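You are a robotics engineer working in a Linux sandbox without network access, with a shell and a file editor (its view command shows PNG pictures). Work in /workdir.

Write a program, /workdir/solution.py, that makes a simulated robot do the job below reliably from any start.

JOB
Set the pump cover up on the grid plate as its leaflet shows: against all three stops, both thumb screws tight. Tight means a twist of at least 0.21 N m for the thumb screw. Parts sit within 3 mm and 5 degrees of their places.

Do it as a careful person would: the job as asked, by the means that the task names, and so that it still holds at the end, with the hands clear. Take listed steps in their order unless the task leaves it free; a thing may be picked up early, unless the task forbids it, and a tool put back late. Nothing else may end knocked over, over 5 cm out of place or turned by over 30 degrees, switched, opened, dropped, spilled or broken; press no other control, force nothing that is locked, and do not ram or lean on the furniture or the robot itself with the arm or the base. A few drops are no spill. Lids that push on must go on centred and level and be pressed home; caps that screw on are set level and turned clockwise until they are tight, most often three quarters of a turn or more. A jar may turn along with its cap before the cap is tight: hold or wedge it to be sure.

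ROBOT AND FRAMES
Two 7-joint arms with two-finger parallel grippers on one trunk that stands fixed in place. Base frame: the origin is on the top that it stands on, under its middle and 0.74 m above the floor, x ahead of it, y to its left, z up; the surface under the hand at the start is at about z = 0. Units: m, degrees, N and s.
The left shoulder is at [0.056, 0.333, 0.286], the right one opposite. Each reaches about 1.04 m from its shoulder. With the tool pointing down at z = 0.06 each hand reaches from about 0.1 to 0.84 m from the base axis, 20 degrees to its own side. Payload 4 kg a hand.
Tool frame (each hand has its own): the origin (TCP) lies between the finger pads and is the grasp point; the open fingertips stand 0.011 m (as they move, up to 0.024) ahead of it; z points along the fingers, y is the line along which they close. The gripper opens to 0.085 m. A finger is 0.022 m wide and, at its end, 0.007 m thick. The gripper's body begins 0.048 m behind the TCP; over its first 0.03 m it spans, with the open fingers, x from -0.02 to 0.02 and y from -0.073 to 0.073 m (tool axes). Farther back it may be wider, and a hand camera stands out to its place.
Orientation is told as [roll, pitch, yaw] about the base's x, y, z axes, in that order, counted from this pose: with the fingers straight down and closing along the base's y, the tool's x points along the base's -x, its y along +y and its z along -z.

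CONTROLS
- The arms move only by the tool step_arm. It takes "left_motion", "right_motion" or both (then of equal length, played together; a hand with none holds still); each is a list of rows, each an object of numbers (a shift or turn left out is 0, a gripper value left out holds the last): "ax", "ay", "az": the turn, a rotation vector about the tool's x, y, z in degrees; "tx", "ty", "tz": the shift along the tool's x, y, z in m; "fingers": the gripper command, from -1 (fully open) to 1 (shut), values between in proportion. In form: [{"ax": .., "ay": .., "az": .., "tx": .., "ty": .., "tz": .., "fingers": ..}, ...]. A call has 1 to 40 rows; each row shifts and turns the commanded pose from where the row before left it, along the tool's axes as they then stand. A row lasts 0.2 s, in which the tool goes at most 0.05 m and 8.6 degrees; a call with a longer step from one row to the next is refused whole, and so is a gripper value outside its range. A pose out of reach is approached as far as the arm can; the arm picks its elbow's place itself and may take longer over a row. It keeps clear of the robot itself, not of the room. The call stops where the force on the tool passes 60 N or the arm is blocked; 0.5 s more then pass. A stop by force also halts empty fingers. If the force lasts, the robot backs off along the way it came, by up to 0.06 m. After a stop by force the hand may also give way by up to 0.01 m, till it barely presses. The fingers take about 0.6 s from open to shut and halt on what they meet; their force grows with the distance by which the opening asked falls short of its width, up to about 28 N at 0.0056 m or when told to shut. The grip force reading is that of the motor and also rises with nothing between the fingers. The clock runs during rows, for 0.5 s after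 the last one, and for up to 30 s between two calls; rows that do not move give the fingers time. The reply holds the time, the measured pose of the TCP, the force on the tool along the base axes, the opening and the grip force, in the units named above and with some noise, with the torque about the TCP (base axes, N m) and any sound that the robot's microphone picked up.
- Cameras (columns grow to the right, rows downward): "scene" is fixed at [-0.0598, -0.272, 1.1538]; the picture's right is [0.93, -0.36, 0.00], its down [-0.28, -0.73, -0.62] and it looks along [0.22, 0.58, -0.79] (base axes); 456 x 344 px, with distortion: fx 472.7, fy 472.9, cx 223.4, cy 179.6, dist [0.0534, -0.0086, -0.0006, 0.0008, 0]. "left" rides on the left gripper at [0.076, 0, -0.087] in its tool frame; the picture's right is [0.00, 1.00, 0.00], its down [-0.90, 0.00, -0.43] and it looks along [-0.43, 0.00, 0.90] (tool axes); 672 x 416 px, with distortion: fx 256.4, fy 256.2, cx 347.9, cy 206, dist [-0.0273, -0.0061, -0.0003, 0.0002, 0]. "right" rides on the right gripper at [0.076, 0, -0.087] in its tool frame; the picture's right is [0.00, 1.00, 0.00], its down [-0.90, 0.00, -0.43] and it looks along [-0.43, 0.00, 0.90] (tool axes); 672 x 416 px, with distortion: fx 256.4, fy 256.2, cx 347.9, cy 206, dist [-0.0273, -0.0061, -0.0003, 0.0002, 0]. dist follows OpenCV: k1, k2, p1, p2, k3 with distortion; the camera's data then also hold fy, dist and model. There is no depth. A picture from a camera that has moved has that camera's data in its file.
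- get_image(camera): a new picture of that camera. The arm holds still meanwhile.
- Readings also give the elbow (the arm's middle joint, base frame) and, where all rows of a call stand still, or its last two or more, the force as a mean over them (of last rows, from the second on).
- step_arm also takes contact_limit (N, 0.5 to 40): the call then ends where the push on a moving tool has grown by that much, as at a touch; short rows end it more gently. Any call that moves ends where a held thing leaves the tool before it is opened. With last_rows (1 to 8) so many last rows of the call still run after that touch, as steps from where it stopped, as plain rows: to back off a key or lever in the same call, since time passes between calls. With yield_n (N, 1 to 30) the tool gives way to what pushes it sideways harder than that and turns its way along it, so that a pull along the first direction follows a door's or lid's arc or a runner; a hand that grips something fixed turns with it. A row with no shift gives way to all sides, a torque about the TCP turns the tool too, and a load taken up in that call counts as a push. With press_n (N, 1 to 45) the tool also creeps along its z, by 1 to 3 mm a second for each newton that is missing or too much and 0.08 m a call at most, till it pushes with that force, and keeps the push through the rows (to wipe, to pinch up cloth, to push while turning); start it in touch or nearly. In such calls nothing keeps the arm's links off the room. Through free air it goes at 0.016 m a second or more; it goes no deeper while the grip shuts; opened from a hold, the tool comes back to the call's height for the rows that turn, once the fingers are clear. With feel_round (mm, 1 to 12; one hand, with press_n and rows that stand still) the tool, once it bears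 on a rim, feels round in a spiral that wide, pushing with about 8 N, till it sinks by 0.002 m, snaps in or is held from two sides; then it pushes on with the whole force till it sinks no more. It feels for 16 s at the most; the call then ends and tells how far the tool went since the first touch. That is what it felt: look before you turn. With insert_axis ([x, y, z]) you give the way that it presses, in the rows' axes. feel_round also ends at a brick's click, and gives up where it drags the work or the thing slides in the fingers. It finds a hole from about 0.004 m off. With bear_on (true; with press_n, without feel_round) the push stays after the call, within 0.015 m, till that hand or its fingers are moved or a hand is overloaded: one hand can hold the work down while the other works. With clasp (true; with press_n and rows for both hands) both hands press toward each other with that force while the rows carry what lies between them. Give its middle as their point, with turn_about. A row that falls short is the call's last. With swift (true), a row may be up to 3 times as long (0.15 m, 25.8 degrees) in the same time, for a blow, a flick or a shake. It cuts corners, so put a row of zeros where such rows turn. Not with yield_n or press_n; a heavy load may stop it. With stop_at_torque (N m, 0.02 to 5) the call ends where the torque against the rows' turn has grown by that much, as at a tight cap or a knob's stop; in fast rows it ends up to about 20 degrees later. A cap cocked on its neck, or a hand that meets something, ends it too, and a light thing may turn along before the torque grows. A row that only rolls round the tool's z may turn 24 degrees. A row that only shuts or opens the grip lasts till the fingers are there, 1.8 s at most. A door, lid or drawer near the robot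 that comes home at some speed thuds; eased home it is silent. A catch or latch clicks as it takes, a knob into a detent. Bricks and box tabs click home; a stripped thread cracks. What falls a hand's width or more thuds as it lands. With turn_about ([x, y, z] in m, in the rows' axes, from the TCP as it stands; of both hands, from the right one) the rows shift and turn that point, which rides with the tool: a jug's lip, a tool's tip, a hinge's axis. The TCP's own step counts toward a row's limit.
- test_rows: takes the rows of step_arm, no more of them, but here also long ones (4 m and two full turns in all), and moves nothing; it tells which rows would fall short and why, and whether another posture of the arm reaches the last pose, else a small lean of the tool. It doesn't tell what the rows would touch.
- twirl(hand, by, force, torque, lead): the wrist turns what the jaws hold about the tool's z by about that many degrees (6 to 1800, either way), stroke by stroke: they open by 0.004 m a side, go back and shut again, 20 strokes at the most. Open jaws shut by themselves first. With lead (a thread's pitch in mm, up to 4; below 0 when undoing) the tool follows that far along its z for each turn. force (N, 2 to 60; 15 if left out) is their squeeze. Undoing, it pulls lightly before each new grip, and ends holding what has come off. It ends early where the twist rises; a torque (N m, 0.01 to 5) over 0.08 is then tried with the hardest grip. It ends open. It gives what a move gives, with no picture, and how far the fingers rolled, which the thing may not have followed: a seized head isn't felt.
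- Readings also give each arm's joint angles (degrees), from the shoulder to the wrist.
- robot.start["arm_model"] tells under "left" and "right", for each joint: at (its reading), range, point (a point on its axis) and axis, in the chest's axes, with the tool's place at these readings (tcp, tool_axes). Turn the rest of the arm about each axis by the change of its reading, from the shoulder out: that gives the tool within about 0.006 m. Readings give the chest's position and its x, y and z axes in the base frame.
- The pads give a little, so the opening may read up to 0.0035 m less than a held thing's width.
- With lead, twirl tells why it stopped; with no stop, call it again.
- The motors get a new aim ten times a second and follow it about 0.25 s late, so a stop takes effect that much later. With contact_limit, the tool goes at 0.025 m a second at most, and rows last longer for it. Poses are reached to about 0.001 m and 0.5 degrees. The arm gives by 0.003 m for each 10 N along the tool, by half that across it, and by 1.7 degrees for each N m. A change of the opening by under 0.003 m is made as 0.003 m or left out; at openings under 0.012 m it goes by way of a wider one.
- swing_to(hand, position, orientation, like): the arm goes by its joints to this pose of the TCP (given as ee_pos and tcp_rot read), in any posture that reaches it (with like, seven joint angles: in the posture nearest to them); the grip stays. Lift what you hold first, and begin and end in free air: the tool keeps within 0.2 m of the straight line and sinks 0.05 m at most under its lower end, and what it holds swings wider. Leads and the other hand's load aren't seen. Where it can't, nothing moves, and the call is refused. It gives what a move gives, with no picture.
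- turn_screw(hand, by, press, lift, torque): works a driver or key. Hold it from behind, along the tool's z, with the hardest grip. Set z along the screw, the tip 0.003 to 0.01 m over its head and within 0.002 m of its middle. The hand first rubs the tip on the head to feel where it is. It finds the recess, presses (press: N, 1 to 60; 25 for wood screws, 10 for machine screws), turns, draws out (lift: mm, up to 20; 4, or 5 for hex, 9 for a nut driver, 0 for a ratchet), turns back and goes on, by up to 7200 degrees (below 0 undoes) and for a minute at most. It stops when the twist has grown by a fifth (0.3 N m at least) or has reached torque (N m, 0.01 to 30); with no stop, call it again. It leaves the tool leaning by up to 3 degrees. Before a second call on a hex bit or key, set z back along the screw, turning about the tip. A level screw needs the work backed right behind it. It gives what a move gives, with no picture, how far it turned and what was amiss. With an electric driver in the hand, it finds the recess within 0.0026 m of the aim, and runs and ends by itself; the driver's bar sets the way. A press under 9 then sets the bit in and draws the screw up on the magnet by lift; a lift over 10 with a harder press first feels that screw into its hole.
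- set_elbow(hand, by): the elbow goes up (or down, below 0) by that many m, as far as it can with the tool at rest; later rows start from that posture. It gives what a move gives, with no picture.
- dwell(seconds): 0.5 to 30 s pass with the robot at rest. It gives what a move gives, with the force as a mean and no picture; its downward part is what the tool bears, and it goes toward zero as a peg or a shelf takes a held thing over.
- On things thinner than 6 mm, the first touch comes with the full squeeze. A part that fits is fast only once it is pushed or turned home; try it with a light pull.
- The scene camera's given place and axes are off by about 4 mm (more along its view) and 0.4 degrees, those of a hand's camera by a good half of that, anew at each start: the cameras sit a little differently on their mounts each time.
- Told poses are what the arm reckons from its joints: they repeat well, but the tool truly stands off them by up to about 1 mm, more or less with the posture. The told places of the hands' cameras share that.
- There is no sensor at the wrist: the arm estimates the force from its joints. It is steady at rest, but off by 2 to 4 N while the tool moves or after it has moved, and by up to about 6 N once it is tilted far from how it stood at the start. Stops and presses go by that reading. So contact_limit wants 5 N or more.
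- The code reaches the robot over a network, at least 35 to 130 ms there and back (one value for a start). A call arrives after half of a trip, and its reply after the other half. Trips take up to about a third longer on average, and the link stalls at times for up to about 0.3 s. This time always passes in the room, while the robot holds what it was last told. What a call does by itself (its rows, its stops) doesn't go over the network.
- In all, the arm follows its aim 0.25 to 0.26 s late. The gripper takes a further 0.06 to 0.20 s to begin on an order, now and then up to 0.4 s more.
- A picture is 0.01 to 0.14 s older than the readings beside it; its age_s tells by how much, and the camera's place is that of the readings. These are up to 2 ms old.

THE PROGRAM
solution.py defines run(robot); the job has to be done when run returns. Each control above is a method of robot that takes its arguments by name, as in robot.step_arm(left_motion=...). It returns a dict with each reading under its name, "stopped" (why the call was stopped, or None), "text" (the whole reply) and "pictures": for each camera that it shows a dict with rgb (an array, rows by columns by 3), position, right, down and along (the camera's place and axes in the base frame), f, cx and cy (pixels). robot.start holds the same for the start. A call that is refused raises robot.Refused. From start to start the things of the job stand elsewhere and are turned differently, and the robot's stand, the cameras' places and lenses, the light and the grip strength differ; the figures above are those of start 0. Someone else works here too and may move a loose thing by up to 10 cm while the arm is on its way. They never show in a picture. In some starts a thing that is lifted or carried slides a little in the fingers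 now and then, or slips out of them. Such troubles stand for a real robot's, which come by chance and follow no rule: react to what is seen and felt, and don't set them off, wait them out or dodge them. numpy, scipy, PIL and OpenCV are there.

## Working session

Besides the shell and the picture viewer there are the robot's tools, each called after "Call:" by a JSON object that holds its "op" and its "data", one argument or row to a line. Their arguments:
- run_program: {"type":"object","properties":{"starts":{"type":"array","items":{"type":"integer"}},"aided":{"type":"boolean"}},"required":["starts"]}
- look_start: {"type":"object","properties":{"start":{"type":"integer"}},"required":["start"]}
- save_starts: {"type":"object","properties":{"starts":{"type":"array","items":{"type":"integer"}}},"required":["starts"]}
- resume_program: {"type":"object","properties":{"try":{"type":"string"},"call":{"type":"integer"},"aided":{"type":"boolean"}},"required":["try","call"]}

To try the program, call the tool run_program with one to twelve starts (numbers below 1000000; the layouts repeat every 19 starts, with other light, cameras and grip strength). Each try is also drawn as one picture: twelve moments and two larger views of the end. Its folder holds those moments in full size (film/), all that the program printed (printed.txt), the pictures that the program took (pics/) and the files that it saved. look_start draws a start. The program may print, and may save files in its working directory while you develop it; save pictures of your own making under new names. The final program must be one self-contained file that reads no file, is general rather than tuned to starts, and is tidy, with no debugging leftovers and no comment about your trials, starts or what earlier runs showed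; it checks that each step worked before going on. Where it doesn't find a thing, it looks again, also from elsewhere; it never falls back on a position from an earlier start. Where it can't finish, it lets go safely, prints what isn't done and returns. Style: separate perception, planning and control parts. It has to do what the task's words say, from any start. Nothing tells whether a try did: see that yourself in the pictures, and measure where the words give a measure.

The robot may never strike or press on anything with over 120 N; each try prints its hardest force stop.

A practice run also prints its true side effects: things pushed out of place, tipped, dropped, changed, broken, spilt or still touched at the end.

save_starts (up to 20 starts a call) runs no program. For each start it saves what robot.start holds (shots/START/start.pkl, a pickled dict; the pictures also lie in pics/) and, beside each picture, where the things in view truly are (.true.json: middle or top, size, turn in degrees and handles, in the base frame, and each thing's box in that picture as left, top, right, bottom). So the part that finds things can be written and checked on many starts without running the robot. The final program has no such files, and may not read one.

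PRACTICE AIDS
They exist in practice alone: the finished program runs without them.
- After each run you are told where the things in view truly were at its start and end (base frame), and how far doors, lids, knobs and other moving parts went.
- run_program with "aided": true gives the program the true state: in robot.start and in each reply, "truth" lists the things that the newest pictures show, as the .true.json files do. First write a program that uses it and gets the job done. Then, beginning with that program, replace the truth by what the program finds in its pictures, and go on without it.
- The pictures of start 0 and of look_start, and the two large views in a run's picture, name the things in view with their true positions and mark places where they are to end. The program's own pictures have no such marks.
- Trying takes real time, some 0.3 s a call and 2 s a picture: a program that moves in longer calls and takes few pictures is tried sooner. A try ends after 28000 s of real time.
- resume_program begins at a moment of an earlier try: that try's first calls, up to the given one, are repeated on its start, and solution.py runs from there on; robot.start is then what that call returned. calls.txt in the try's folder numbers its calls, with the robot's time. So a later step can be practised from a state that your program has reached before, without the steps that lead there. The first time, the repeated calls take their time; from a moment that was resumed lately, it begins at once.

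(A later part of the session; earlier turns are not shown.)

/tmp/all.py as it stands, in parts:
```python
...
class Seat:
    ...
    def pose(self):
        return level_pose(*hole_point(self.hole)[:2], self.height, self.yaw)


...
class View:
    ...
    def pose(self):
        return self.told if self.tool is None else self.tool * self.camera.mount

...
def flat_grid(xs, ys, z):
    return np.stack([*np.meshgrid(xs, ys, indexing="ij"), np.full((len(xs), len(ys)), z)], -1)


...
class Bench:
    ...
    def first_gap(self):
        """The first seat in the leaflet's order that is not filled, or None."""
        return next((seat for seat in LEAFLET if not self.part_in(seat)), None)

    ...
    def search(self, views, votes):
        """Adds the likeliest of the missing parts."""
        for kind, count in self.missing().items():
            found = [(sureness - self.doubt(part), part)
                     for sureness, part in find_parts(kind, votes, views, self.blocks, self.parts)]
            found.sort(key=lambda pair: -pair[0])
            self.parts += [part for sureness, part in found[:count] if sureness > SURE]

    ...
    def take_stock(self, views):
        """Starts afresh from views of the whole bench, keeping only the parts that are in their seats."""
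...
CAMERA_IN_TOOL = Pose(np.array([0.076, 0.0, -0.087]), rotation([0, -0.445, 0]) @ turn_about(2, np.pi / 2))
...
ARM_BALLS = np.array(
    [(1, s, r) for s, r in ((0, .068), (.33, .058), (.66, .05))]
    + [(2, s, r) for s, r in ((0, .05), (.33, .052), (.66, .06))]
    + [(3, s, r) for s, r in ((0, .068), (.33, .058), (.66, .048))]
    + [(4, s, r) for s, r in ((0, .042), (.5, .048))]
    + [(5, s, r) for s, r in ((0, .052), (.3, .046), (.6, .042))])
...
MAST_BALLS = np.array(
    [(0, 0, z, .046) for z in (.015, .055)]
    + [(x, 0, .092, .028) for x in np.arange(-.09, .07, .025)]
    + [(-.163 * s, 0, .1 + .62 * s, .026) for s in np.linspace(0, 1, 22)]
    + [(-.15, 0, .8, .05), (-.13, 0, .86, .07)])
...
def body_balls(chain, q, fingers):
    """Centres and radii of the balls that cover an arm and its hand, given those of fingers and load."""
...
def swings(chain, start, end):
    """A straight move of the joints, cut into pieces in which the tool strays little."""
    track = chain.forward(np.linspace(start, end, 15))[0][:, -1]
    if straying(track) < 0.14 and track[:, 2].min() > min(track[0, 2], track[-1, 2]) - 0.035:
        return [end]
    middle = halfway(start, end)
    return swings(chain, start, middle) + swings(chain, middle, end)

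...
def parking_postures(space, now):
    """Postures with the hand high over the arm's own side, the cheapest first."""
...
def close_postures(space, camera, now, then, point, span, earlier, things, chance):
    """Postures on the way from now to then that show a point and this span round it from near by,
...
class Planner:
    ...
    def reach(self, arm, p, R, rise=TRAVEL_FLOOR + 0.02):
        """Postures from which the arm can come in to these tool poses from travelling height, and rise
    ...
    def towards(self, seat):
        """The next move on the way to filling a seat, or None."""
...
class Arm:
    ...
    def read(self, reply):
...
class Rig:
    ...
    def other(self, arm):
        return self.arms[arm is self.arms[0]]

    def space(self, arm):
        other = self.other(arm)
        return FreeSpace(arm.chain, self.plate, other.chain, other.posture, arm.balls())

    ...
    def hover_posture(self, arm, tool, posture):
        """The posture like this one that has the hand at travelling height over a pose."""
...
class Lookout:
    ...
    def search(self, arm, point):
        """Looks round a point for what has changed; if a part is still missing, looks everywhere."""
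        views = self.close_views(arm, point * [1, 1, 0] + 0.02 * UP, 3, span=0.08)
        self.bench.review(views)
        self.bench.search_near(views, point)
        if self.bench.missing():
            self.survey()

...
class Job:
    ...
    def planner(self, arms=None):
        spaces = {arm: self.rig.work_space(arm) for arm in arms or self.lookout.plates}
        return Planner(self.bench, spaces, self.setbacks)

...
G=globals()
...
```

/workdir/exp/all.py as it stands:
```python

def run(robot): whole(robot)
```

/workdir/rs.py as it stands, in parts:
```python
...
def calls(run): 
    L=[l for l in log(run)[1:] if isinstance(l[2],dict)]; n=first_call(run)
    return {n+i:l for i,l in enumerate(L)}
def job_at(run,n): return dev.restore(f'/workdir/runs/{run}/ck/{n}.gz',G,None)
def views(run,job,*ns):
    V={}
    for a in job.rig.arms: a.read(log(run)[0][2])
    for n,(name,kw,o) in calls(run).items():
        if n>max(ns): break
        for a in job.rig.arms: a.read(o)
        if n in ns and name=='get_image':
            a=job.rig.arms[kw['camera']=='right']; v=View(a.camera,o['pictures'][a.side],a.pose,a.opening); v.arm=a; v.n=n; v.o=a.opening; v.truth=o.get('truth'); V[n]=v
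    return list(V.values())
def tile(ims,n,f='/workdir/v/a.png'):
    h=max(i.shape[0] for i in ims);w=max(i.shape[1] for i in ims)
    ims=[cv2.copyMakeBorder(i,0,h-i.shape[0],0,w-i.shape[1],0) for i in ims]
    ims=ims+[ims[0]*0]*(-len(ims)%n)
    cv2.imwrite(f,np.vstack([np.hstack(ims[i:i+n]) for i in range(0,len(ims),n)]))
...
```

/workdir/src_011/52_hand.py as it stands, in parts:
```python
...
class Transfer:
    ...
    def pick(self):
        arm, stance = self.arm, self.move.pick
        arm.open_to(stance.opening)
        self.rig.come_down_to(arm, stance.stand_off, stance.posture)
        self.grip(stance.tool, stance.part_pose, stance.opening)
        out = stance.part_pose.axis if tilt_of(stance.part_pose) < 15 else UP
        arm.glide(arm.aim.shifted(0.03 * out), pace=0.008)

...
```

```bash
cd /workdir && grep -v '^  #' runs/024_start39/trace.txt | tail -n +14 | cut -c1-200 | head -70
```

```text
[identify 0.4s] 0.89 T0 d[-0.0, 0.1, 0.3] r[0.0, -0.0, -13.0]
[sighted 3.0s] r rest (-0.317,-0.027) T0 -> (-1, -1) w20 lean -15/-15 gap 8.0/8.0 cost 2.5
[in_hand 0.0s] d[-0.4, 0.1, 0.3] r[0.0, -0.1, -0.0] like 0.85 agree 0.97
[in_hand 0.1s] d[0.1, 0.1, 0.4] r[-0.0, -0.0, 0.0] like 0.80 agree 0.89
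[release 0.1s] ended d[0.4, 0.6, -0.4] r[0.1, 0.4, -0.3]
== CK 97 rest at hole (1, 0)
[towards 12.8s] l rest (-0.162,-0.035) T180 -> bench w20 lean 45/-45 gap 2.0/8.0 cost 12.4
[identify 0.6s] 1.06 T180 d[-0.3, -0.2, -0.0] r[0.0, -0.0, -45.0]
[sighted 3.7s] l rest (-0.162,-0.036) T180 -> bench w20 lean 45/-45 gap 2.0/8.0 cost 8.9
[in_hand 0.0s] d[-0.2, -0.2, -0.1] r[-0.0, 0.1, -0.0] like 1.01 agree 0.90
PRINT Setback: the left arm was stopped: stopped (left hand): the held thing left the tool; the commanded pose is now the measured one.
[search_near 0.2s] stop [-126, 91, 16] T0; stop [-52, -116, 16] T0; stop [-148, -189, 16] T0;  post [75, 118, 12] T0;  post [154, -81, 12] T0; cover [0, 160, -8] T0; strap [-136, 174, -10] T0; strap [
[search_near 0.1s] stop [-126, 91, 16] T0; stop [-52, -116, 16] T0; stop [-148, -189, 16] T0;  post [75, 118, 12] T0;  post [154, -81, 12] T0; cover [0, 160, -8] T0; strap [-136, 174, -10] T0; strap [
[inspect 3.2s] rest[-0.4,0.4,-0.2]0.4 rest[-0.6,0.7,-0.2]0.8
[search_near 0.1s] stop [-126, 91, 16] T0; stop [-52, -116, 16] T0; stop [-148, -189, 16] T0;  post [75, 118, 12] T0;  post [154, -81, 12] T0; cover [0, 160, -8] T0; strap [-136, 174, -10] T0; strap [
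[take_stock 44.6s] 11 views, 2 holders; rest [85, -257, -6] T180; stop [-126, 91, 16] T0; stop [-52, -116, 16] T0; stop [-148, -189, 16] T0;  post [75, 119, 12] T0;  post [154, -81, 15] T0; cover [-1,
== CK 164 rest at hole (1, 0)
[towards 13.0s] r rest (0.085,-0.257) T180 -> bench w20 lean -45/45 gap 2.3/8.0 cost 12.7
[identify 0.6s] 0.99 T180 d[-0.5, -0.2, 0.0] r[0.0, 0.0, -23.5]
[sighted 3.6s] r rest (0.086,-0.258) T180 -> bench w20 lean -45/45 gap 2.3/8.0 cost 12.5
[in_hand 0.1s] d[-0.1, 0.3, -0.0] r[0.0, -0.0, -0.0] like 0.89 agree 0.79
PRINT Setback: a rest was not lifted.
[search_near 0.6s] stop [-126, 91, 16] T0; stop [-52, -116, 16] T0; stop [-148, -189, 16] T0;  post [75, 119, 12] T0;  post [154, -81, 15] T0; cover [-1, 160, -8] T0; strap [229, 182, -10] T0; strap [
== CK 190 rest at hole (1, 0)
[towards 8.8s] l rest (0.085,-0.258) T180 -> bench w20 lean -45/45 gap 2.0/8.0 cost 13.0
[identify 0.6s] 0.99 T180 d[-0.2, -0.4, -0.0] r[-0.0, -0.0, -22.4]
[sighted 3.1s] l rest (0.086,-0.258) T180 -> bench w20 lean -45/45 gap 2.3/8.0 cost 8.5
[in_hand 0.0s] d[-0.1, -0.1, -0.0] r[0.0, -0.0, -0.0] like 0.95 agree 0.80
PRINT Setback: a rest was not lifted.
[search_near 0.6s] stop [-126, 91, 16] T0; stop [-52, -116, 16] T0; stop [-148, -189, 16] T0;  post [75, 119, 12] T0;  post [154, -81, 15] T0; cover [-1, 160, -8] T0; strap [229, 182, -10] T0; strap [
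== CK 218 rest at hole (1, 0)
[towards 6.9s] r rest (0.086,-0.258) T180 -> bench w20 lean -45/45 gap 2.3/6.8 cost 15.3
[identify 0.6s] 0.97 T180 d[-1.0, 1.0, 0.0] r[0.0, 0.0, 16.9]
[sighted 3.1s] r rest (0.085,-0.259) T180 -> bench w20 lean -45/45 gap 2.0/6.8 cost 13.5
[in_hand 0.0s] d[-0.1, 0.3, -0.0] r[0.0, -0.0, -0.1] like 0.92 agree 0.75
PRINT Setback: a rest was not lifted.
[search_near 0.5s] stop [-126, 91, 16] T0; stop [-52, -116, 16] T0; stop [-148, -189, 16] T0;  post [75, 119, 12] T0;  post [154, -81, 15] T0; cover [-1, 160, -8] T0; strap [229, 182, -10] T0; strap [
== CK 246 rest at hole (1, 0)
[towards 21.2s] r rest (0.085,-0.258) T180 -> bench w20 lean -45/45 gap 2.0/6.8 cost 18.4
[identify 0.7s] 0.98 T180 d[-0.6, 0.2, -0.0] r[-0.0, -0.0, 43.2]
[sighted 3.1s] r rest (0.085,-0.259) T180 -> bench w20 lean -45/45 gap 2.0/6.8 cost 16.5
[in_hand 0.0s] d[-0.1, 0.2, -0.0] r[0.0, -0.0, -0.1] like 0.91 agree 0.74
PRINT Setback: a rest was not lifted.
[search_near 0.7s] stop [-126, 91, 16] T0; stop [-52, -116, 16] T0; stop [-148, -189, 16] T0;  post [75, 119, 12] T0;  post [154, -81, 15] T0; cover [-1, 160, -8] T0; strap [229, 182, -10] T0; strap [
== CK 271 rest at hole (1, 0)
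[towards 26.8s] r rest (0.084,-0.258) T180 -> bench w20 lean -45/45 gap 2.0/6.8 cost 21.8
[identify 0.6s] 1.00 T180 d[-0.6, -0.2, 0.0] r[0.0, 0.0, 2.0]
[sighted 3.3s] r rest (0.085,-0.259) T180 -> bench w20 lean -45/45 gap 2.0/6.8 cost 19.5
[in_hand 0.0s] d[-0.1, 0.2, 0.0] r[0.0, 0.0, -0.0] like 0.94 agree 0.82
PRINT Setback: a rest was not lifted.
[search_near 0.7s] stop [-126, 91, 16] T0; stop [-52, -116, 16] T0; stop [-148, -189, 16] T0;  post [75, 119, 12] T0;  post [154, -81, 15] T0; cover [-1, 160, -8] T0; strap [229, 182, -10] T0; strap [
== CK 295 rest at hole (1, 0)
[towards 24.2s] r rest (0.084,-0.258) T180 -> bench w20 lean -45/45 gap 2.0/6.8 cost 24.8
[identify 0.7s] 1.01 T180 d[-0.5, -0.1, 0.0] r[-0.0, 0.0, 9.5]
[sighted 3.1s] NONE
== CK 304 rest at hole (1, 0)
[towards 13.7s] r rest (0.084,-0.259) T180 -> bench w20 lean 60/60 gap 2.0/8.0 cost 11.5
[identify 0.9s] 0.82 T180 d[-0.3, -0.1, -0.0] r[0.0, -0.0, 0.7]
[sighted 3.9s] r rest (0.084,-0.259) T180 -> bench w20 lean 60/60 gap 2.0/8.0 cost 8.5
PRINT Setback: the hand met something on its way to a rest.
[search_near 0.6s] stop [-126, 91, 16] T0; stop [-52, -116, 16] T0; stop [-148, -189, 16] T0;  post [75, 119, 12] T0;  post [154, -81, 15] T0; cover [-1, 160, -8] T0; strap [229, 182, -10] T0; strap [
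== CK 328 rest at hole (1, 0)
[towards 24.5s] r rest (0.084,-0.258) T180 -> bench w20 lean -45/45 gap 2.0/6.8 cost 25.9
[identify 0.5s] 0.98 T180 d[-0.3, 0.1, -0.0] r[0.0, -0.0, 14.9]
[sighted 2.9s] NONE
== CK 337 rest at hole (1, 0)
[towards 11.4s] l rest (0.084,-0.258) T180 -> bench w20 lean 60/60 gap 2.0/8.0 cost 11.9
[identify 0.4s] 0.87 T180 d[-0.3, -0.5, -0.0] r[-0.0, -0.0, -11.2]
[sighted 4.4s] l rest (0.085,-0.259) T180 -> bench w20 lean 60/60 gap 2.0/8.0 cost 8.3
PRINT Setback: the hand met something on its way to a rest.
```

```bash
cd /workdir && awk '/== CK 97/,/== CK 218/' runs/024_start39/trace.txt | grep -v "img " | cut -c1-210 | awk 'NR<22 || NR>44' | head -70; cat mem.log | tail -20
```

```text
== CK 97 rest at hole (1, 0)
[towards 12.8s] l rest (-0.162,-0.035) T180 -> bench w20 lean 45/-45 gap 2.0/8.0 cost 12.4
  #98 step_ r t243 1 [-4.3, -0.3, -18.7]   -> [306.5, 99.5, 143.4] [-0.1, -14.9, 179.8] F[-0.0, 1.0, 1.0] o35.5
  #99 swing r t245     -> [500.3, -68.6, 411.7] [-11.4, 8.4, 149.7] F[-0.0, 1.0, -1.0] o35.5
  #100 swing r t247     -> [419.3, -313.6, 679.9] [-36.0, 18.5, 114.1] F[1.0, -1.0, -4.0] o35.5
  #101 swing l t252     -> [306.3, 193.5, 133.4] [-2.6, 6.3, -59.5] F[-1.0, -1.0, 0.0] o85.3
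  #103 swing l t256     -> [308.9, 191.9, 136.8] [-14.8, -0.2, -90.4] F[-2.0, -0.0, 0.0] o85.3
  #104 swing l t258     -> [319.8, 212.2, 147.0] [-19.2, -13.9, -116.7] F[-2.0, -2.0, -1.0] o85.3
  #106 step_ l t259 1 [0.0, 0.0, 0.0] [0.44]  -> [319.8, 212.0, 146.9] [-19.1, -13.9, -116.7] F[-2.0, -2.0, -1.0] o23.5
  #107 swing l t262     -> [311.5, 202.5, 152.3] [-21.2, 17.9, -111.1] F[-2.0, -1.0, -0.0] o23.5
  #108 swing l t265     -> [277.0, 158.6, 138.6] [-0.2, 45.1, -90.3] F[-2.0, 1.0, -1.0] o23.5
  #109 step_ l t266 2 [-39.0, 0.0, 39.0]   -> [277.5, 159.3, 83.1] [0.1, 45.1, -89.9] F[-1.0, -0.0, 0.0] o23.5
[identify 0.6s] 1.06 T180 d[-0.3, -0.2, -0.0] r[0.0, -0.0, -45.0]
[sighted 3.7s] l rest (-0.162,-0.036) T180 -> bench w20 lean 45/-45 gap 2.0/8.0 cost 8.9
  #111 step_ l t269 1 [0.0, 0.0, 0.0] [0.44]  -> [277.5, 159.1, 83.3] [0.1, 45.0, -90.0] F[-1.0, -0.0, 0.0] o23.5
  #112 step_ l t270 1 [-0.1, -0.3, -0.1]   -> [276.7, 158.5, 83.2] [0.1, 45.0, -90.0] F[-0.0, -0.0, 0.0] o23.5
  #113 step_ l t276 27 [0.0, 0.0, 80.0]  {'contact_limit': 7.0} -> [277.7, 215.1, 27.2] [0.1, 45.0, -90.0] F[-2.0, 0.0, -2.0] o23.5
  #114 step_ l t277 1 [0.0, 0.0, 0.0] [1.0]  -> [277.7, 215.3, 27.1] [0.1, 45.0, -90.0] F[-2.0, 0.0, -2.0] o19.5
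[in_hand 0.0s] d[-0.2, -0.2, -0.1] r[-0.0, 0.1, -0.0] like 1.01 agree 0.90
  #116 step_ l t279 9 [21.2, 0.0, -21.2]  {'contact_limit': 16.0} -> [277.3, 214.6, 57.6] [0.1, 45.0, -90.0] F[-2.0, 0.0, -1.0] o19.5
  #117 step_ l t281 3 [62.7, 0.2, -63.6]   -> [277.5, 214.0, 147.2] [0.1, 44.9, -90.0] F[-2.0, -0.0, -2.0] o19.5
  #147 swing r t335     -> [463.5, 282.7, 217.6] [6.9, 20.7, -91.4] F[1.0, 0.0, -1.0] o35.5
  #149 swing r t340     -> [228.5, -217.6, 249.5] [-10.8, 14.7, -138.6] F[1.0, 0.0, -1.0] o35.5
  #151 swing r t344     -> [418.9, -190.2, 207.8] [9.4, 0.2, 166.4] F[-0.0, 0.0, -0.0] o35.5
  #153 swing r t347     -> [48.5, 121.6, 231.9] [0.1, 16.3, -108.6] F[0.0, 0.0, -2.0] o35.5
  #155 swing r t349     -> [61.6, -6.3, 283.1] [-12.8, 10.0, -143.6] F[0.0, 0.0, -1.0] o35.5
  #156 swing r t351     -> [-11.5, -211.6, 273.1] [-9.3, 5.5, -169.4] F[0.0, 0.0, -1.0] o35.5
  #158 swing r t354     -> [186.6, 134.5, 384.0] [-14.0, -12.9, 150.2] F[0.0, 1.0, -1.0] o35.5
  #159 swing r t358     -> [522.9, 300.7, 196.9] [-24.8, 4.0, 118.6] F[0.0, -1.0, -2.0] o35.5
  #161 swing r t362     -> [419.9, -313.5, 680.0] [-40.0, 0.0, 89.9] F[-0.0, -1.0, -3.0] o35.5
  #162 swing l t368     -> [230.9, 330.3, 312.5] [-0.7, 4.3, -123.9] F[-1.0, -0.0, 1.0] o85.3
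  #163 swing l t371     -> [196.8, 306.1, 254.8] [-1.0, 15.7, -66.7] F[1.0, 2.0, -1.0] o85.3
[take_stock 44.6s] 11 views, 2 holders; rest [85, -257, -6] T180; stop [-126, 91, 16] T0; stop [-52, -116, 16] T0; stop [-148, -189, 16] T0;  post [75, 119, 12] T0;  post [154, -81, 15] T0; cover [-1, 160, -8] 
== CK 164 rest at hole (1, 0)
[towards 13.0s] r rest (0.085,-0.257) T180 -> bench w20 lean -45/45 gap 2.3/8.0 cost 12.7
  #165 swing l t403     -> [309.0, 310.0, 419.4] [17.7, -4.0, -64.4] F[-2.0, 0.0, -2.0] o85.3
  #166 swing l t404     -> [359.6, 330.3, 600.1] [35.9, -19.0, -66.1] F[-1.0, -3.0, -4.0] o85.3
  #167 swing r t409     -> [104.6, -5.0, 159.1] [9.2, -26.8, 162.8] F[-1.0, 0.0, 2.0] o35.5
  #169 swing r t412     -> [90.9, 68.6, 148.9] [30.6, -25.0, -179.9] F[-2.0, -1.0, 0.0] o35.5
  #171 step_ r t413 1 [0.0, 0.0, 0.0] [0.43]  -> [91.0, 68.5, 148.9] [30.5, -25.0, -180.0] F[-2.0, -1.0, 0.0] o24.5
  #172 swing r t416     -> [124.9, -34.2, 138.7] [0.0, -45.1, 164.9] F[-2.0, 1.0, 1.0] o24.5
  #173 step_ r t417 2 [39.0, 0.0, 39.0]   -> [125.2, -34.5, 83.2] [0.2, -45.2, 164.9] F[-2.0, 0.0, 2.0] o24.5
[identify 0.6s] 0.99 T180 d[-0.5, -0.2, 0.0] r[0.0, 0.0, -23.5]
[sighted 3.6s] r rest (0.086,-0.258) T180 -> bench w20 lean -45/45 gap 2.3/8.0 cost 12.5
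  #175 step_ r t420 1 [0.0, 0.0, 0.0] [0.43]  -> [125.1, -34.3, 83.7] [0.1, -45.1, 165.0] F[-1.0, 0.0, 2.0] o24.5
  #176 step_ r t421 1 [-0.3, 0.4, 0.3]   -> [125.1, -34.3, 83.7] [0.1, -45.1, 165.0] F[-1.0, 0.0, 2.0] o24.5
  #177 step_ r t427 27 [0.0, -0.0, 80.0]  {'contact_limit': 7.0} -> [70.3, -20.5, 27.0] [0.1, -45.1, 165.0] F[-2.0, -0.0, 2.0] o24.5
  #178 step_ r t428 1 [0.0, 0.0, 0.0] [1.0]  -> [70.4, -20.5, 27.0] [0.1, -45.1, 165.0] F[-2.0, -0.0, 2.0] o19.5
[in_hand 0.1s] d[-0.1, 0.3, -0.0] r[0.0, -0.0, -0.0] like 0.89 agree 0.79
  #180 step_ r t429 9 [-21.2, 0.0, -21.2]  {'contact_limit': 16.0} -> [70.5, -20.4, 31.4] [0.1, -45.1, 164.9] F[-2.0, -1.0, 1.0] o19.5
  #181 step_ r t430 14 [21.2, -0.0, 21.2]  {'contact_limit': 7.0} -> [69.9, -20.1, 27.2] [0.1, -45.1, 165.0] F[-2.0, 0.0, 2.0] o19.5 STOP stopped in row 3 (right hand): the force on the tool changed by as much 
  #182 step_ r t431 1 [0.0, 0.0, 0.0] [0.43]  -> [69.9, -20.2, 27.1] [0.1, -45.1, 165.0] F[-2.0, 0.0, 1.0] o24.8
  #183 step_ r t433 6 [-0.0, -0.0, -80.0]   -> [125.3, -34.7, 84.0] [0.0, -45.0, 165.0] F[-2.0, 0.0, 2.0] o24.8
PRINT Setback: a rest was not lifted.
  #184 step_ r t435 2 [-38.4, -0.0, -39.2]   -> [125.7, -34.8, 138.1] [-0.2, -44.8, 164.9] F[-2.0, 0.0, 2.0] o24.8
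  #185 swing r t436     -> [125.6, -2.3, 152.5] [1.6, -35.8, -165.8] F[-2.0, -0.0, 0.0] o24.5
  #187 swing r t440     -> [138.9, -52.4, 165.6] [-1.3, -36.8, 157.5] F[-0.0, 1.0, 1.0] o24.8
  #189 swing r t444     -> [77.1, 4.6, 197.4] [8.1, -5.2, 147.8] F[-0.0, 1.0, -1.0] o24.8
[search_near 0.6s] stop [-126, 91, 16] T0; stop [-52, -116, 16] T0; stop [-148, -189, 16] T0;  post [75, 119, 12] T0;  post [154, -81, 15] T0; cover [-1, 160, -8] T0; strap [229, 182, -10] T0; strap [-136, 174,
== CK 190 rest at hole (1, 0)
[towards 8.8s] l rest (0.085,-0.258) T180 -> bench w20 lean -45/45 gap 2.0/8.0 cost 13.0
  #191 swing r t456     -> [320.8, -20.7, 465.2] [-20.9, -1.8, 127.3] F[0.0, 1.0, -1.0] o24.5
  #192 swing r t458     -> [420.3, -313.8, 679.7] [-40.0, -0.2, 89.8] F[-1.0, -1.0, -4.0] o24.5
  #193 swing l t462     -> [382.4, 90.7, 386.5] [15.6, -13.3, -145.6] F[1.0, -1.0, 0.0] o85.3
  #194 swing l t465     -> [92.0, -33.1, 139.6] [8.2, -29.8, 127.9] F[-0.0, -1.0, 1.0] o85.3
  #196 swing l t468     -> [122.2, 26.5, 157.5] [26.4, -21.5, 144.6] F[-1.0, -2.0, -0.0] o85.3
  #198 step_ l t469 1 [0.0, 0.0, 0.0] [0.44]  -> [121.8, 26.4, 157.6] [26.4, -21.5, 144.5] F[-1.0, -2.0, -0.0] o23.2
  #199 swing l t472     -> [124.7, -34.4, 138.9] [0.0, -45.1, 165.0] F[-0.0, -1.0, -0.0] o23.2
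  #200 step_ l t473 2 [39.0, 0.0, 39.0]   -> [123.9, -34.4, 83.6] [0.1, -45.3, 164.9] F[0.0, -2.0, 2.0] o23.2
[identify 0.6s] 0.99 T180 d[-0.2, -0.4, -0.0] r[-0.0, -0.0, -22.4]
08:23:25 2394 1590 0.98 342120 python3.13 298712 python3.13 292748 python3.13 278720 python3.13
08:24:25 2458 1526 1.16 309504 python3.13 298712 python3.13 292748 python3.13 290844 python3.13
08:25:25 2252 1732 1.17 335608 python3.13 309504 python3.13 298712 python3.13 292944 python3.13
08:26:25 2233 1750 1.55 309504 python3.13 306464 python3.13 301408 python3.13 298712 python3.13
08:27:25 1660 2324 0.91 306464 python3.13 298712 python3.13 278720 python3.13 270696 python3.13
08:28:25 1112 2872 0.77 298712 python3.13 278720 python3.13 240804 python3.13 20220 process_api
08:29:25 1123 2861 0.47 298712 python3.13 278720 python3.13 267008 python3.13 19012 process_api
08:30:25 887 3097 0.66 298712 python3.13 278720 python3.13 18500 process_api 14740 python3.13
08:31:25 620 3364 0.29 278724 python3.13 17460 process_api 14740 python3.13 12456 python3.13
08:32:25 620 3364 0.10 278724 python3.13 17460 process_api 14740 python3.13 12456 python3.13
08:33:25 598 3386 0.04 278724 python3.13 16192 process_api 14740 python3.13 12456 python3.13
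08:34:25 599 3385 0.04 278724 python3.13 16192 process_api 14740 python3.13 12456 python3.13
08:35:25 587 3397 0.01 278724 python3.13 16192 process_api 14740 python3.13 12456 python3.13
08:36:25 593 3391 0.00 278724 python3.13 16192 process_api 14740 python3.13 12456 python3.13
08:37:25 582 3402 0.00 278724 python3.13 16192 process_api 14740 python3.13 12456 python3.13
08:38:25 579 3405 0.00 278724 python3.13 16192 process_api 14740 python3.13 12456 python3.13
08:39:25 587 3397 0.00 278724 python3.13 16688 process_api 14740 python3.13 12456 python3.13
08:40:25 593 3391 0.15 278724 python3.13 16192 process_api 14740 python3.13 12460 python3.13
08:41:25 364 3620 0.11 16156 process_api 14740 python3.13 12472 python3.13 3928 ps
08:42:25 366 3618 0.26 15088 process_api 14740 python3.13 4240 sh 3964 ps
```

```bash
cd /workdir && cat > t38.py <<'E'
from rs import *
import resource
def mem(l): print(l,resource.getrusage(resource.RUSAGE_SELF).ru_maxrss//1024,'MB',round(time.process_time(),1),flush=True)
mem('start')
job=job_at('024_start55',386); mem('restored')
mv=job.planner().towards(job.bench.first_gap()); mem('towards')
rig=job.rig; arm=mv.arm
rig.other(arm).posture=parking_postures(rig.space(rig.other(arm)),rig.other(arm).posture)[0]
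hover=rig.hover_posture(arm,mv.pick.stand_off,mv.pick.posture); mem('hover')
q=close_postures(rig.space(arm),arm.camera,arm.posture,hover,mv.part.middle,0.03,[(mv.pick.stand_off*CAMERA_IN_TOOL).p],job.bench.parts+job.bench.holders,job.lookout.chance); mem('close')
for p in q[:4]:
    path=rig.space(arm).path(arm.posture,p); mem('path')
    if path:
        a=arm.posture
        for c in path: print(len(swings(arm.chain,a,c))); a=c
E
python t38.py
```

```text
start 92 MB 0.6
restored 131 MB 0.7
towards 465 MB 12.2
hover 465 MB 12.2
close 465 MB 12.3
path 465 MB 12.3
2
path 465 MB 12.3
2
path 465 MB 12.3
2
path 465 MB 12.3
2
```

```bash
cd /workdir && sed -n '/#117 /,/#122 /p' runs/024_start39/trace.txt | cut -c1-250; cat > t37.py <<'E'
from rs import *
ims=[]
C=calls('024_start39')
for n in (168,170,174,179,186,188):
    name,kw,o=C[n]; im=o['pictures'][kw['camera']]['rgb'][:,:,::-1].copy()
    cv2.putText(im,f'{n}',(5,20),0,.6,(255,0,255),2); ims.append(im)
tile(ims,2)
print(C[180][2]['text'][:700])
E
python t37.py
```

```text
  #117 step_ l t281 3 [62.7, 0.2, -63.6]   -> [277.5, 214.0, 147.2] [0.1, 44.9, -90.0] F[-2.0, -0.0, -2.0] o19.5
  #118 swing l t287     -> [251.7, 93.0, 143.6] [-49.1, -1.8, 148.7] F[-2.0, 1.0, -2.0] o19.5
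  #119 swing l t290     -> [190.7, -11.9, 139.8] [-22.3, -31.2, 78.8] F[-3.0, -0.0, -3.0] o0.0 STOP stopped (left hand): the held thing left the tool; the commanded pose is now the measured one
PRINT Setback: the left arm was stopped: stopped (left hand): the held thing left the tool; the commanded pose is now the measured one.
  #120 step_ l t291 1 [0.0, 0.0, 0.0] [0.44]  -> [190.8, -11.8, 139.8] [-22.3, -31.2, 78.8] F[-3.0, -0.0, -3.0] o24.0
  #121 step_ l t293 6 [0.0, 0.0, -80.0]   -> [153.5, -43.4, 203.0] [-22.3, -31.2, 78.8] F[-1.0, -0.0, -1.0] o24.0
  #122 step_ l t294 1 [0.0, 0.0, 0.0] [-1.0]  -> [153.7, -43.1, 203.2] [-22.3, -31.2, 78.8] F[-1.0, -1.0, -0.0] o85.3
time: 429.1
left_ee_pos: [0.3594, 0.3301, 0.5999]
left_tcp_rot: [35.9, -18.9, -66.1]
left_ft_force: [-1.0, -3.0, -3.3]
left_moment: [0.51, -0.68, 0.46]
left_opening: 0.0853
left_grip_force: 0.0
left_joint angles: [-37.0, -24.6, -10.9, 81.5, -20.8, 85.4, -99.9]
left_elbow: [-0.0839, 0.2281, 0.6679]
right_ee_pos: [0.0705, -0.0204, 0.0314]
right_tcp_rot: [0.1, -45.1, 164.9]
right_ft_force: [-2.2, -0.6, 0.9]
right_moment: [0.03, -0.4, -0.4]
right_opening: 0.0195
right_grip_force: 28.6
right_joint angles: [71.4, 52.7, 31.5, 128.4, -70.6, 69.2, 7.0]
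right_elbow: [0.1731, -0.0129, 0.5381]
right hand out of reach, approached as far as the arm can: row 2 (row 2: the arm would meet the robot's body; s
```

View /workdir/v/a.png

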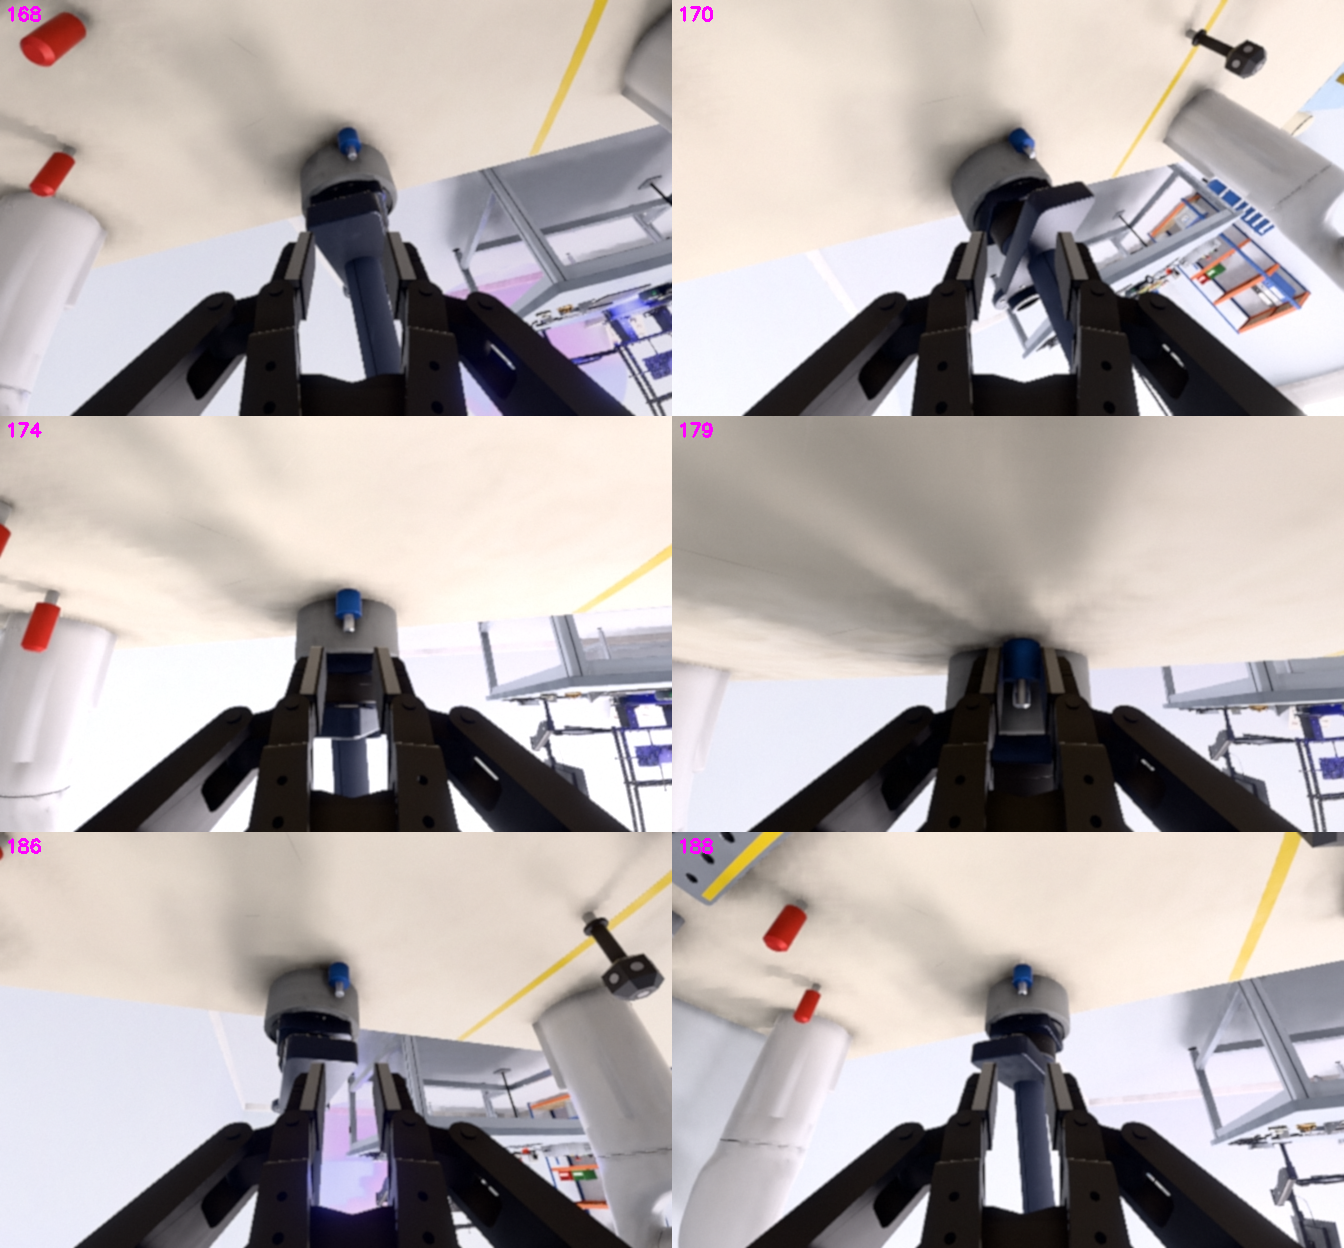

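```bash
cd /workdir && cat > t39.py <<'E'
from rs import *
import re
job=job_at('024_start39',164); C=calls('024_start39'); rig=job.rig
for n,(name,kw,o) in C.items():
    for a in rig.arms: a.read(o)
    t=o.get('text','')
    if 'robot\'s body' in t:
        a=rig.arms['right_motion' in kw]; a.load=None
        sp=rig.space(a); c,r=body_balls(a.chain,a.posture[None],sp.fingers)
        d=np.linalg.norm(c[0][:,None]-MAST_BALLS[:,:3],axis=-1)-r[:,None]-MAST_BALLS[:,3]
        i,j=np.unravel_index(d.argmin(),d.shape)
        print(n,a.side,a.pose.p.round(3),'gap',d.min().round(4),'ball',i-len(ARM_BALLS),'mast',MAST_BALLS[j].round(3),re.search(r'out of reach.*',t).group(0)[45:260])
E
python t39.py; grep -l "robot's body" runs/0[12]*/log.pkl; grep -rl test_rows exp | head
```

```text
180 right [ 0.07  -0.02   0.031] gap 0.0008 ball 13 mast [0.06  0.    0.092 0.028] n: row 2 (row 2: the arm would meet the robot's body; short by 0.003 m and 0.0 degrees)
207 left [ 0.07  -0.02   0.032] gap 0.0008 ball 13 mast [0.06  0.    0.092 0.028] n: row 3 (row 3: the arm would meet the robot's body; short by 0.004 m and 0.0 degrees)
236 right [ 0.07  -0.019  0.031] gap 0.0005 ball 13 mast [0.06  0.    0.092 0.028] n: row 2 (row 2: the arm would meet the robot's body; short by 0.004 m and 0.0 degrees)
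260 right [ 0.069 -0.019  0.03 ] gap 0.0011 ball 13 mast [0.06  0.    0.092 0.028] n: row 2 (row 2: the arm would meet the robot's body; short by 0.004 m and 0.0 degrees)
285 right [ 0.069 -0.019  0.03 ] gap 0.0013 ball 13 mast [0.06  0.    0.092 0.028] n: row 2 (row 2: the arm would meet the robot's body; short by 0.004 m and 0.0 degrees)
478 right [ 0.069 -0.018  0.031] gap 0.0014 ball 13 mast [0.06  0.    0.092 0.028] n: row 2 (row 2: the arm would meet the robot's body; short by 0.004 m and 0.0 degrees)
508 left [ 0.07  -0.02   0.026] gap 0.0002 ball 7 mast [0.    0.    0.015 0.046] n: row 2 (row 2: the arm would meet the robot's body; short by 0.004 m and 0.0 degrees)
536 right [ 0.069 -0.019  0.031] gap 0.0009 ball 13 mast [0.06  0.    0.092 0.028] n: row 2 (row 2: the arm would meet the robot's body; short by 0.004 m and 0.0 degrees)
561 right [ 0.07  -0.019  0.03 ] gap 0.0011 ball 13 mast [0.06  0.    0.092 0.028] n: row 2 (row 2: the arm would meet the robot's body; short by 0.004 m and 0.0 degrees)
585 right [ 0.07  -0.019  0.031] gap 0.0009 ball 13 mast [0.06  0.    0.092 0.028] n: row 2 (row 2: the arm would meet the robot's body; short by 0.004 m and 0.0 degrees)
runs/024_start39/log.pkl
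```

```bash
cd /workdir && cat > t40.py <<'E'
from rs import *
import tracemalloc,resource,functools
peaks={}; stack=[]
def wrapf(owner,name,label):
    f=owner[name] if isinstance(owner,dict) else getattr(owner,name)
    @functools.wraps(f)
    def g(*a,**k):
        cur,pk=tracemalloc.get_traced_memory()
        if stack: stack[-1][1]=max(stack[-1][1],pk)
        tracemalloc.reset_peak(); stack.append([cur,cur])
        try: return f(*a,**k)
        finally:
            c,p=stack.pop(); p=max(p,tracemalloc.get_traced_memory()[1]); peaks[label]=max(peaks.get(label,(0,0)),((p-c)>>20,p>>20))
            if stack: stack[-1][1]=max(stack[-1][1],p)
    owner.__setitem__(name,g) if isinstance(owner,dict) else setattr(owner,name,g)
for k,v in list(G.items()):
    if isinstance(v,types.FunctionType) and v.__module__=='<run_path>' and k not in('unit','ramp','turn_about','rotation','wrap','angle_between','sample'): wrapf(G,k,k)
for c in (Clearance,Planner,FreeSpace,Chain,Votes,Clutter,Bench,Part):
    for k,v in list(vars(c).items()):
        if isinstance(v,types.FunctionType): wrapf(c,k,c.__name__+'.'+k)
L=calls('024_start55')
tracemalloc.start()
job=job_at('024_start55',386)
V=views('024_start55',job,*range(365,387))
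print('base',tracemalloc.get_traced_memory()[0]>>20)
job.bench.take_stock(V)
G['find_plate'](V[:3])
rig=job.rig; arm=rig.arms[0]
points = rig.plate(flat_grid(np.arange(-.365, .36, .03), np.arange(-.33, .4, .03), 0)).reshape(-1, 3)
G['survey_postures'](rig.space(arm), arm.camera, arm.posture, points, 2.5, [], job.lookout.chance)
G['close_postures'](rig.space(arm),arm.camera,arm.posture,arm.posture,rig.plate.p,0.03,[],job.bench.parts,job.lookout.chance)
del V
print('base',tracemalloc.get_traced_memory()[0]>>20)
mv=job.planner().towards(job.bench.first_gap())
print('base',tracemalloc.get_traced_memory()[0]>>20)
for k,v in sorted(peaks.items(),key=lambda kv:-kv[1][0])[:34]: print(k,v)
E
python t40.py
```

```text
base 10
base 11
base 15
FreeSpace.gaps (509, 542)
easy_postures (509, 542)
survey_postures (509, 542)
ball_gaps (490, 542)
Planner.transfer (289, 301)
Planner.towards (289, 301)
close_postures (284, 317)
nearest_postures (283, 317)
Votes.__init__ (145, 155)
Bench.take_stock (145, 155)
Planner.clearance (83, 94)
Planner.making_room (80, 139)
Planner.spare_spots (80, 139)
Clearance.__init__ (73, 139)
sight_of (69, 102)
behind_leaflet (64, 138)
find_plate (62, 95)
plate_marks (54, 95)
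Planner.best_of (53, 112)
cheapest (53, 112)
Planner.by_way_of (53, 112)
Planner.laying_down (53, 112)
Planner.reach (52, 112)
Planner.carry (52, 112)
coverage (51, 89)
room_heights (44, 86)
flat_grid (38, 104)
Clutter.add (28, 93)
Chain.postures (28, 61)
FreeSpace.detour (28, 87)
Clutter.__init__ (27, 93)
wall_gaps (21, 73)
Chain.solve (21, 61)
body_balls (19, 52)
```

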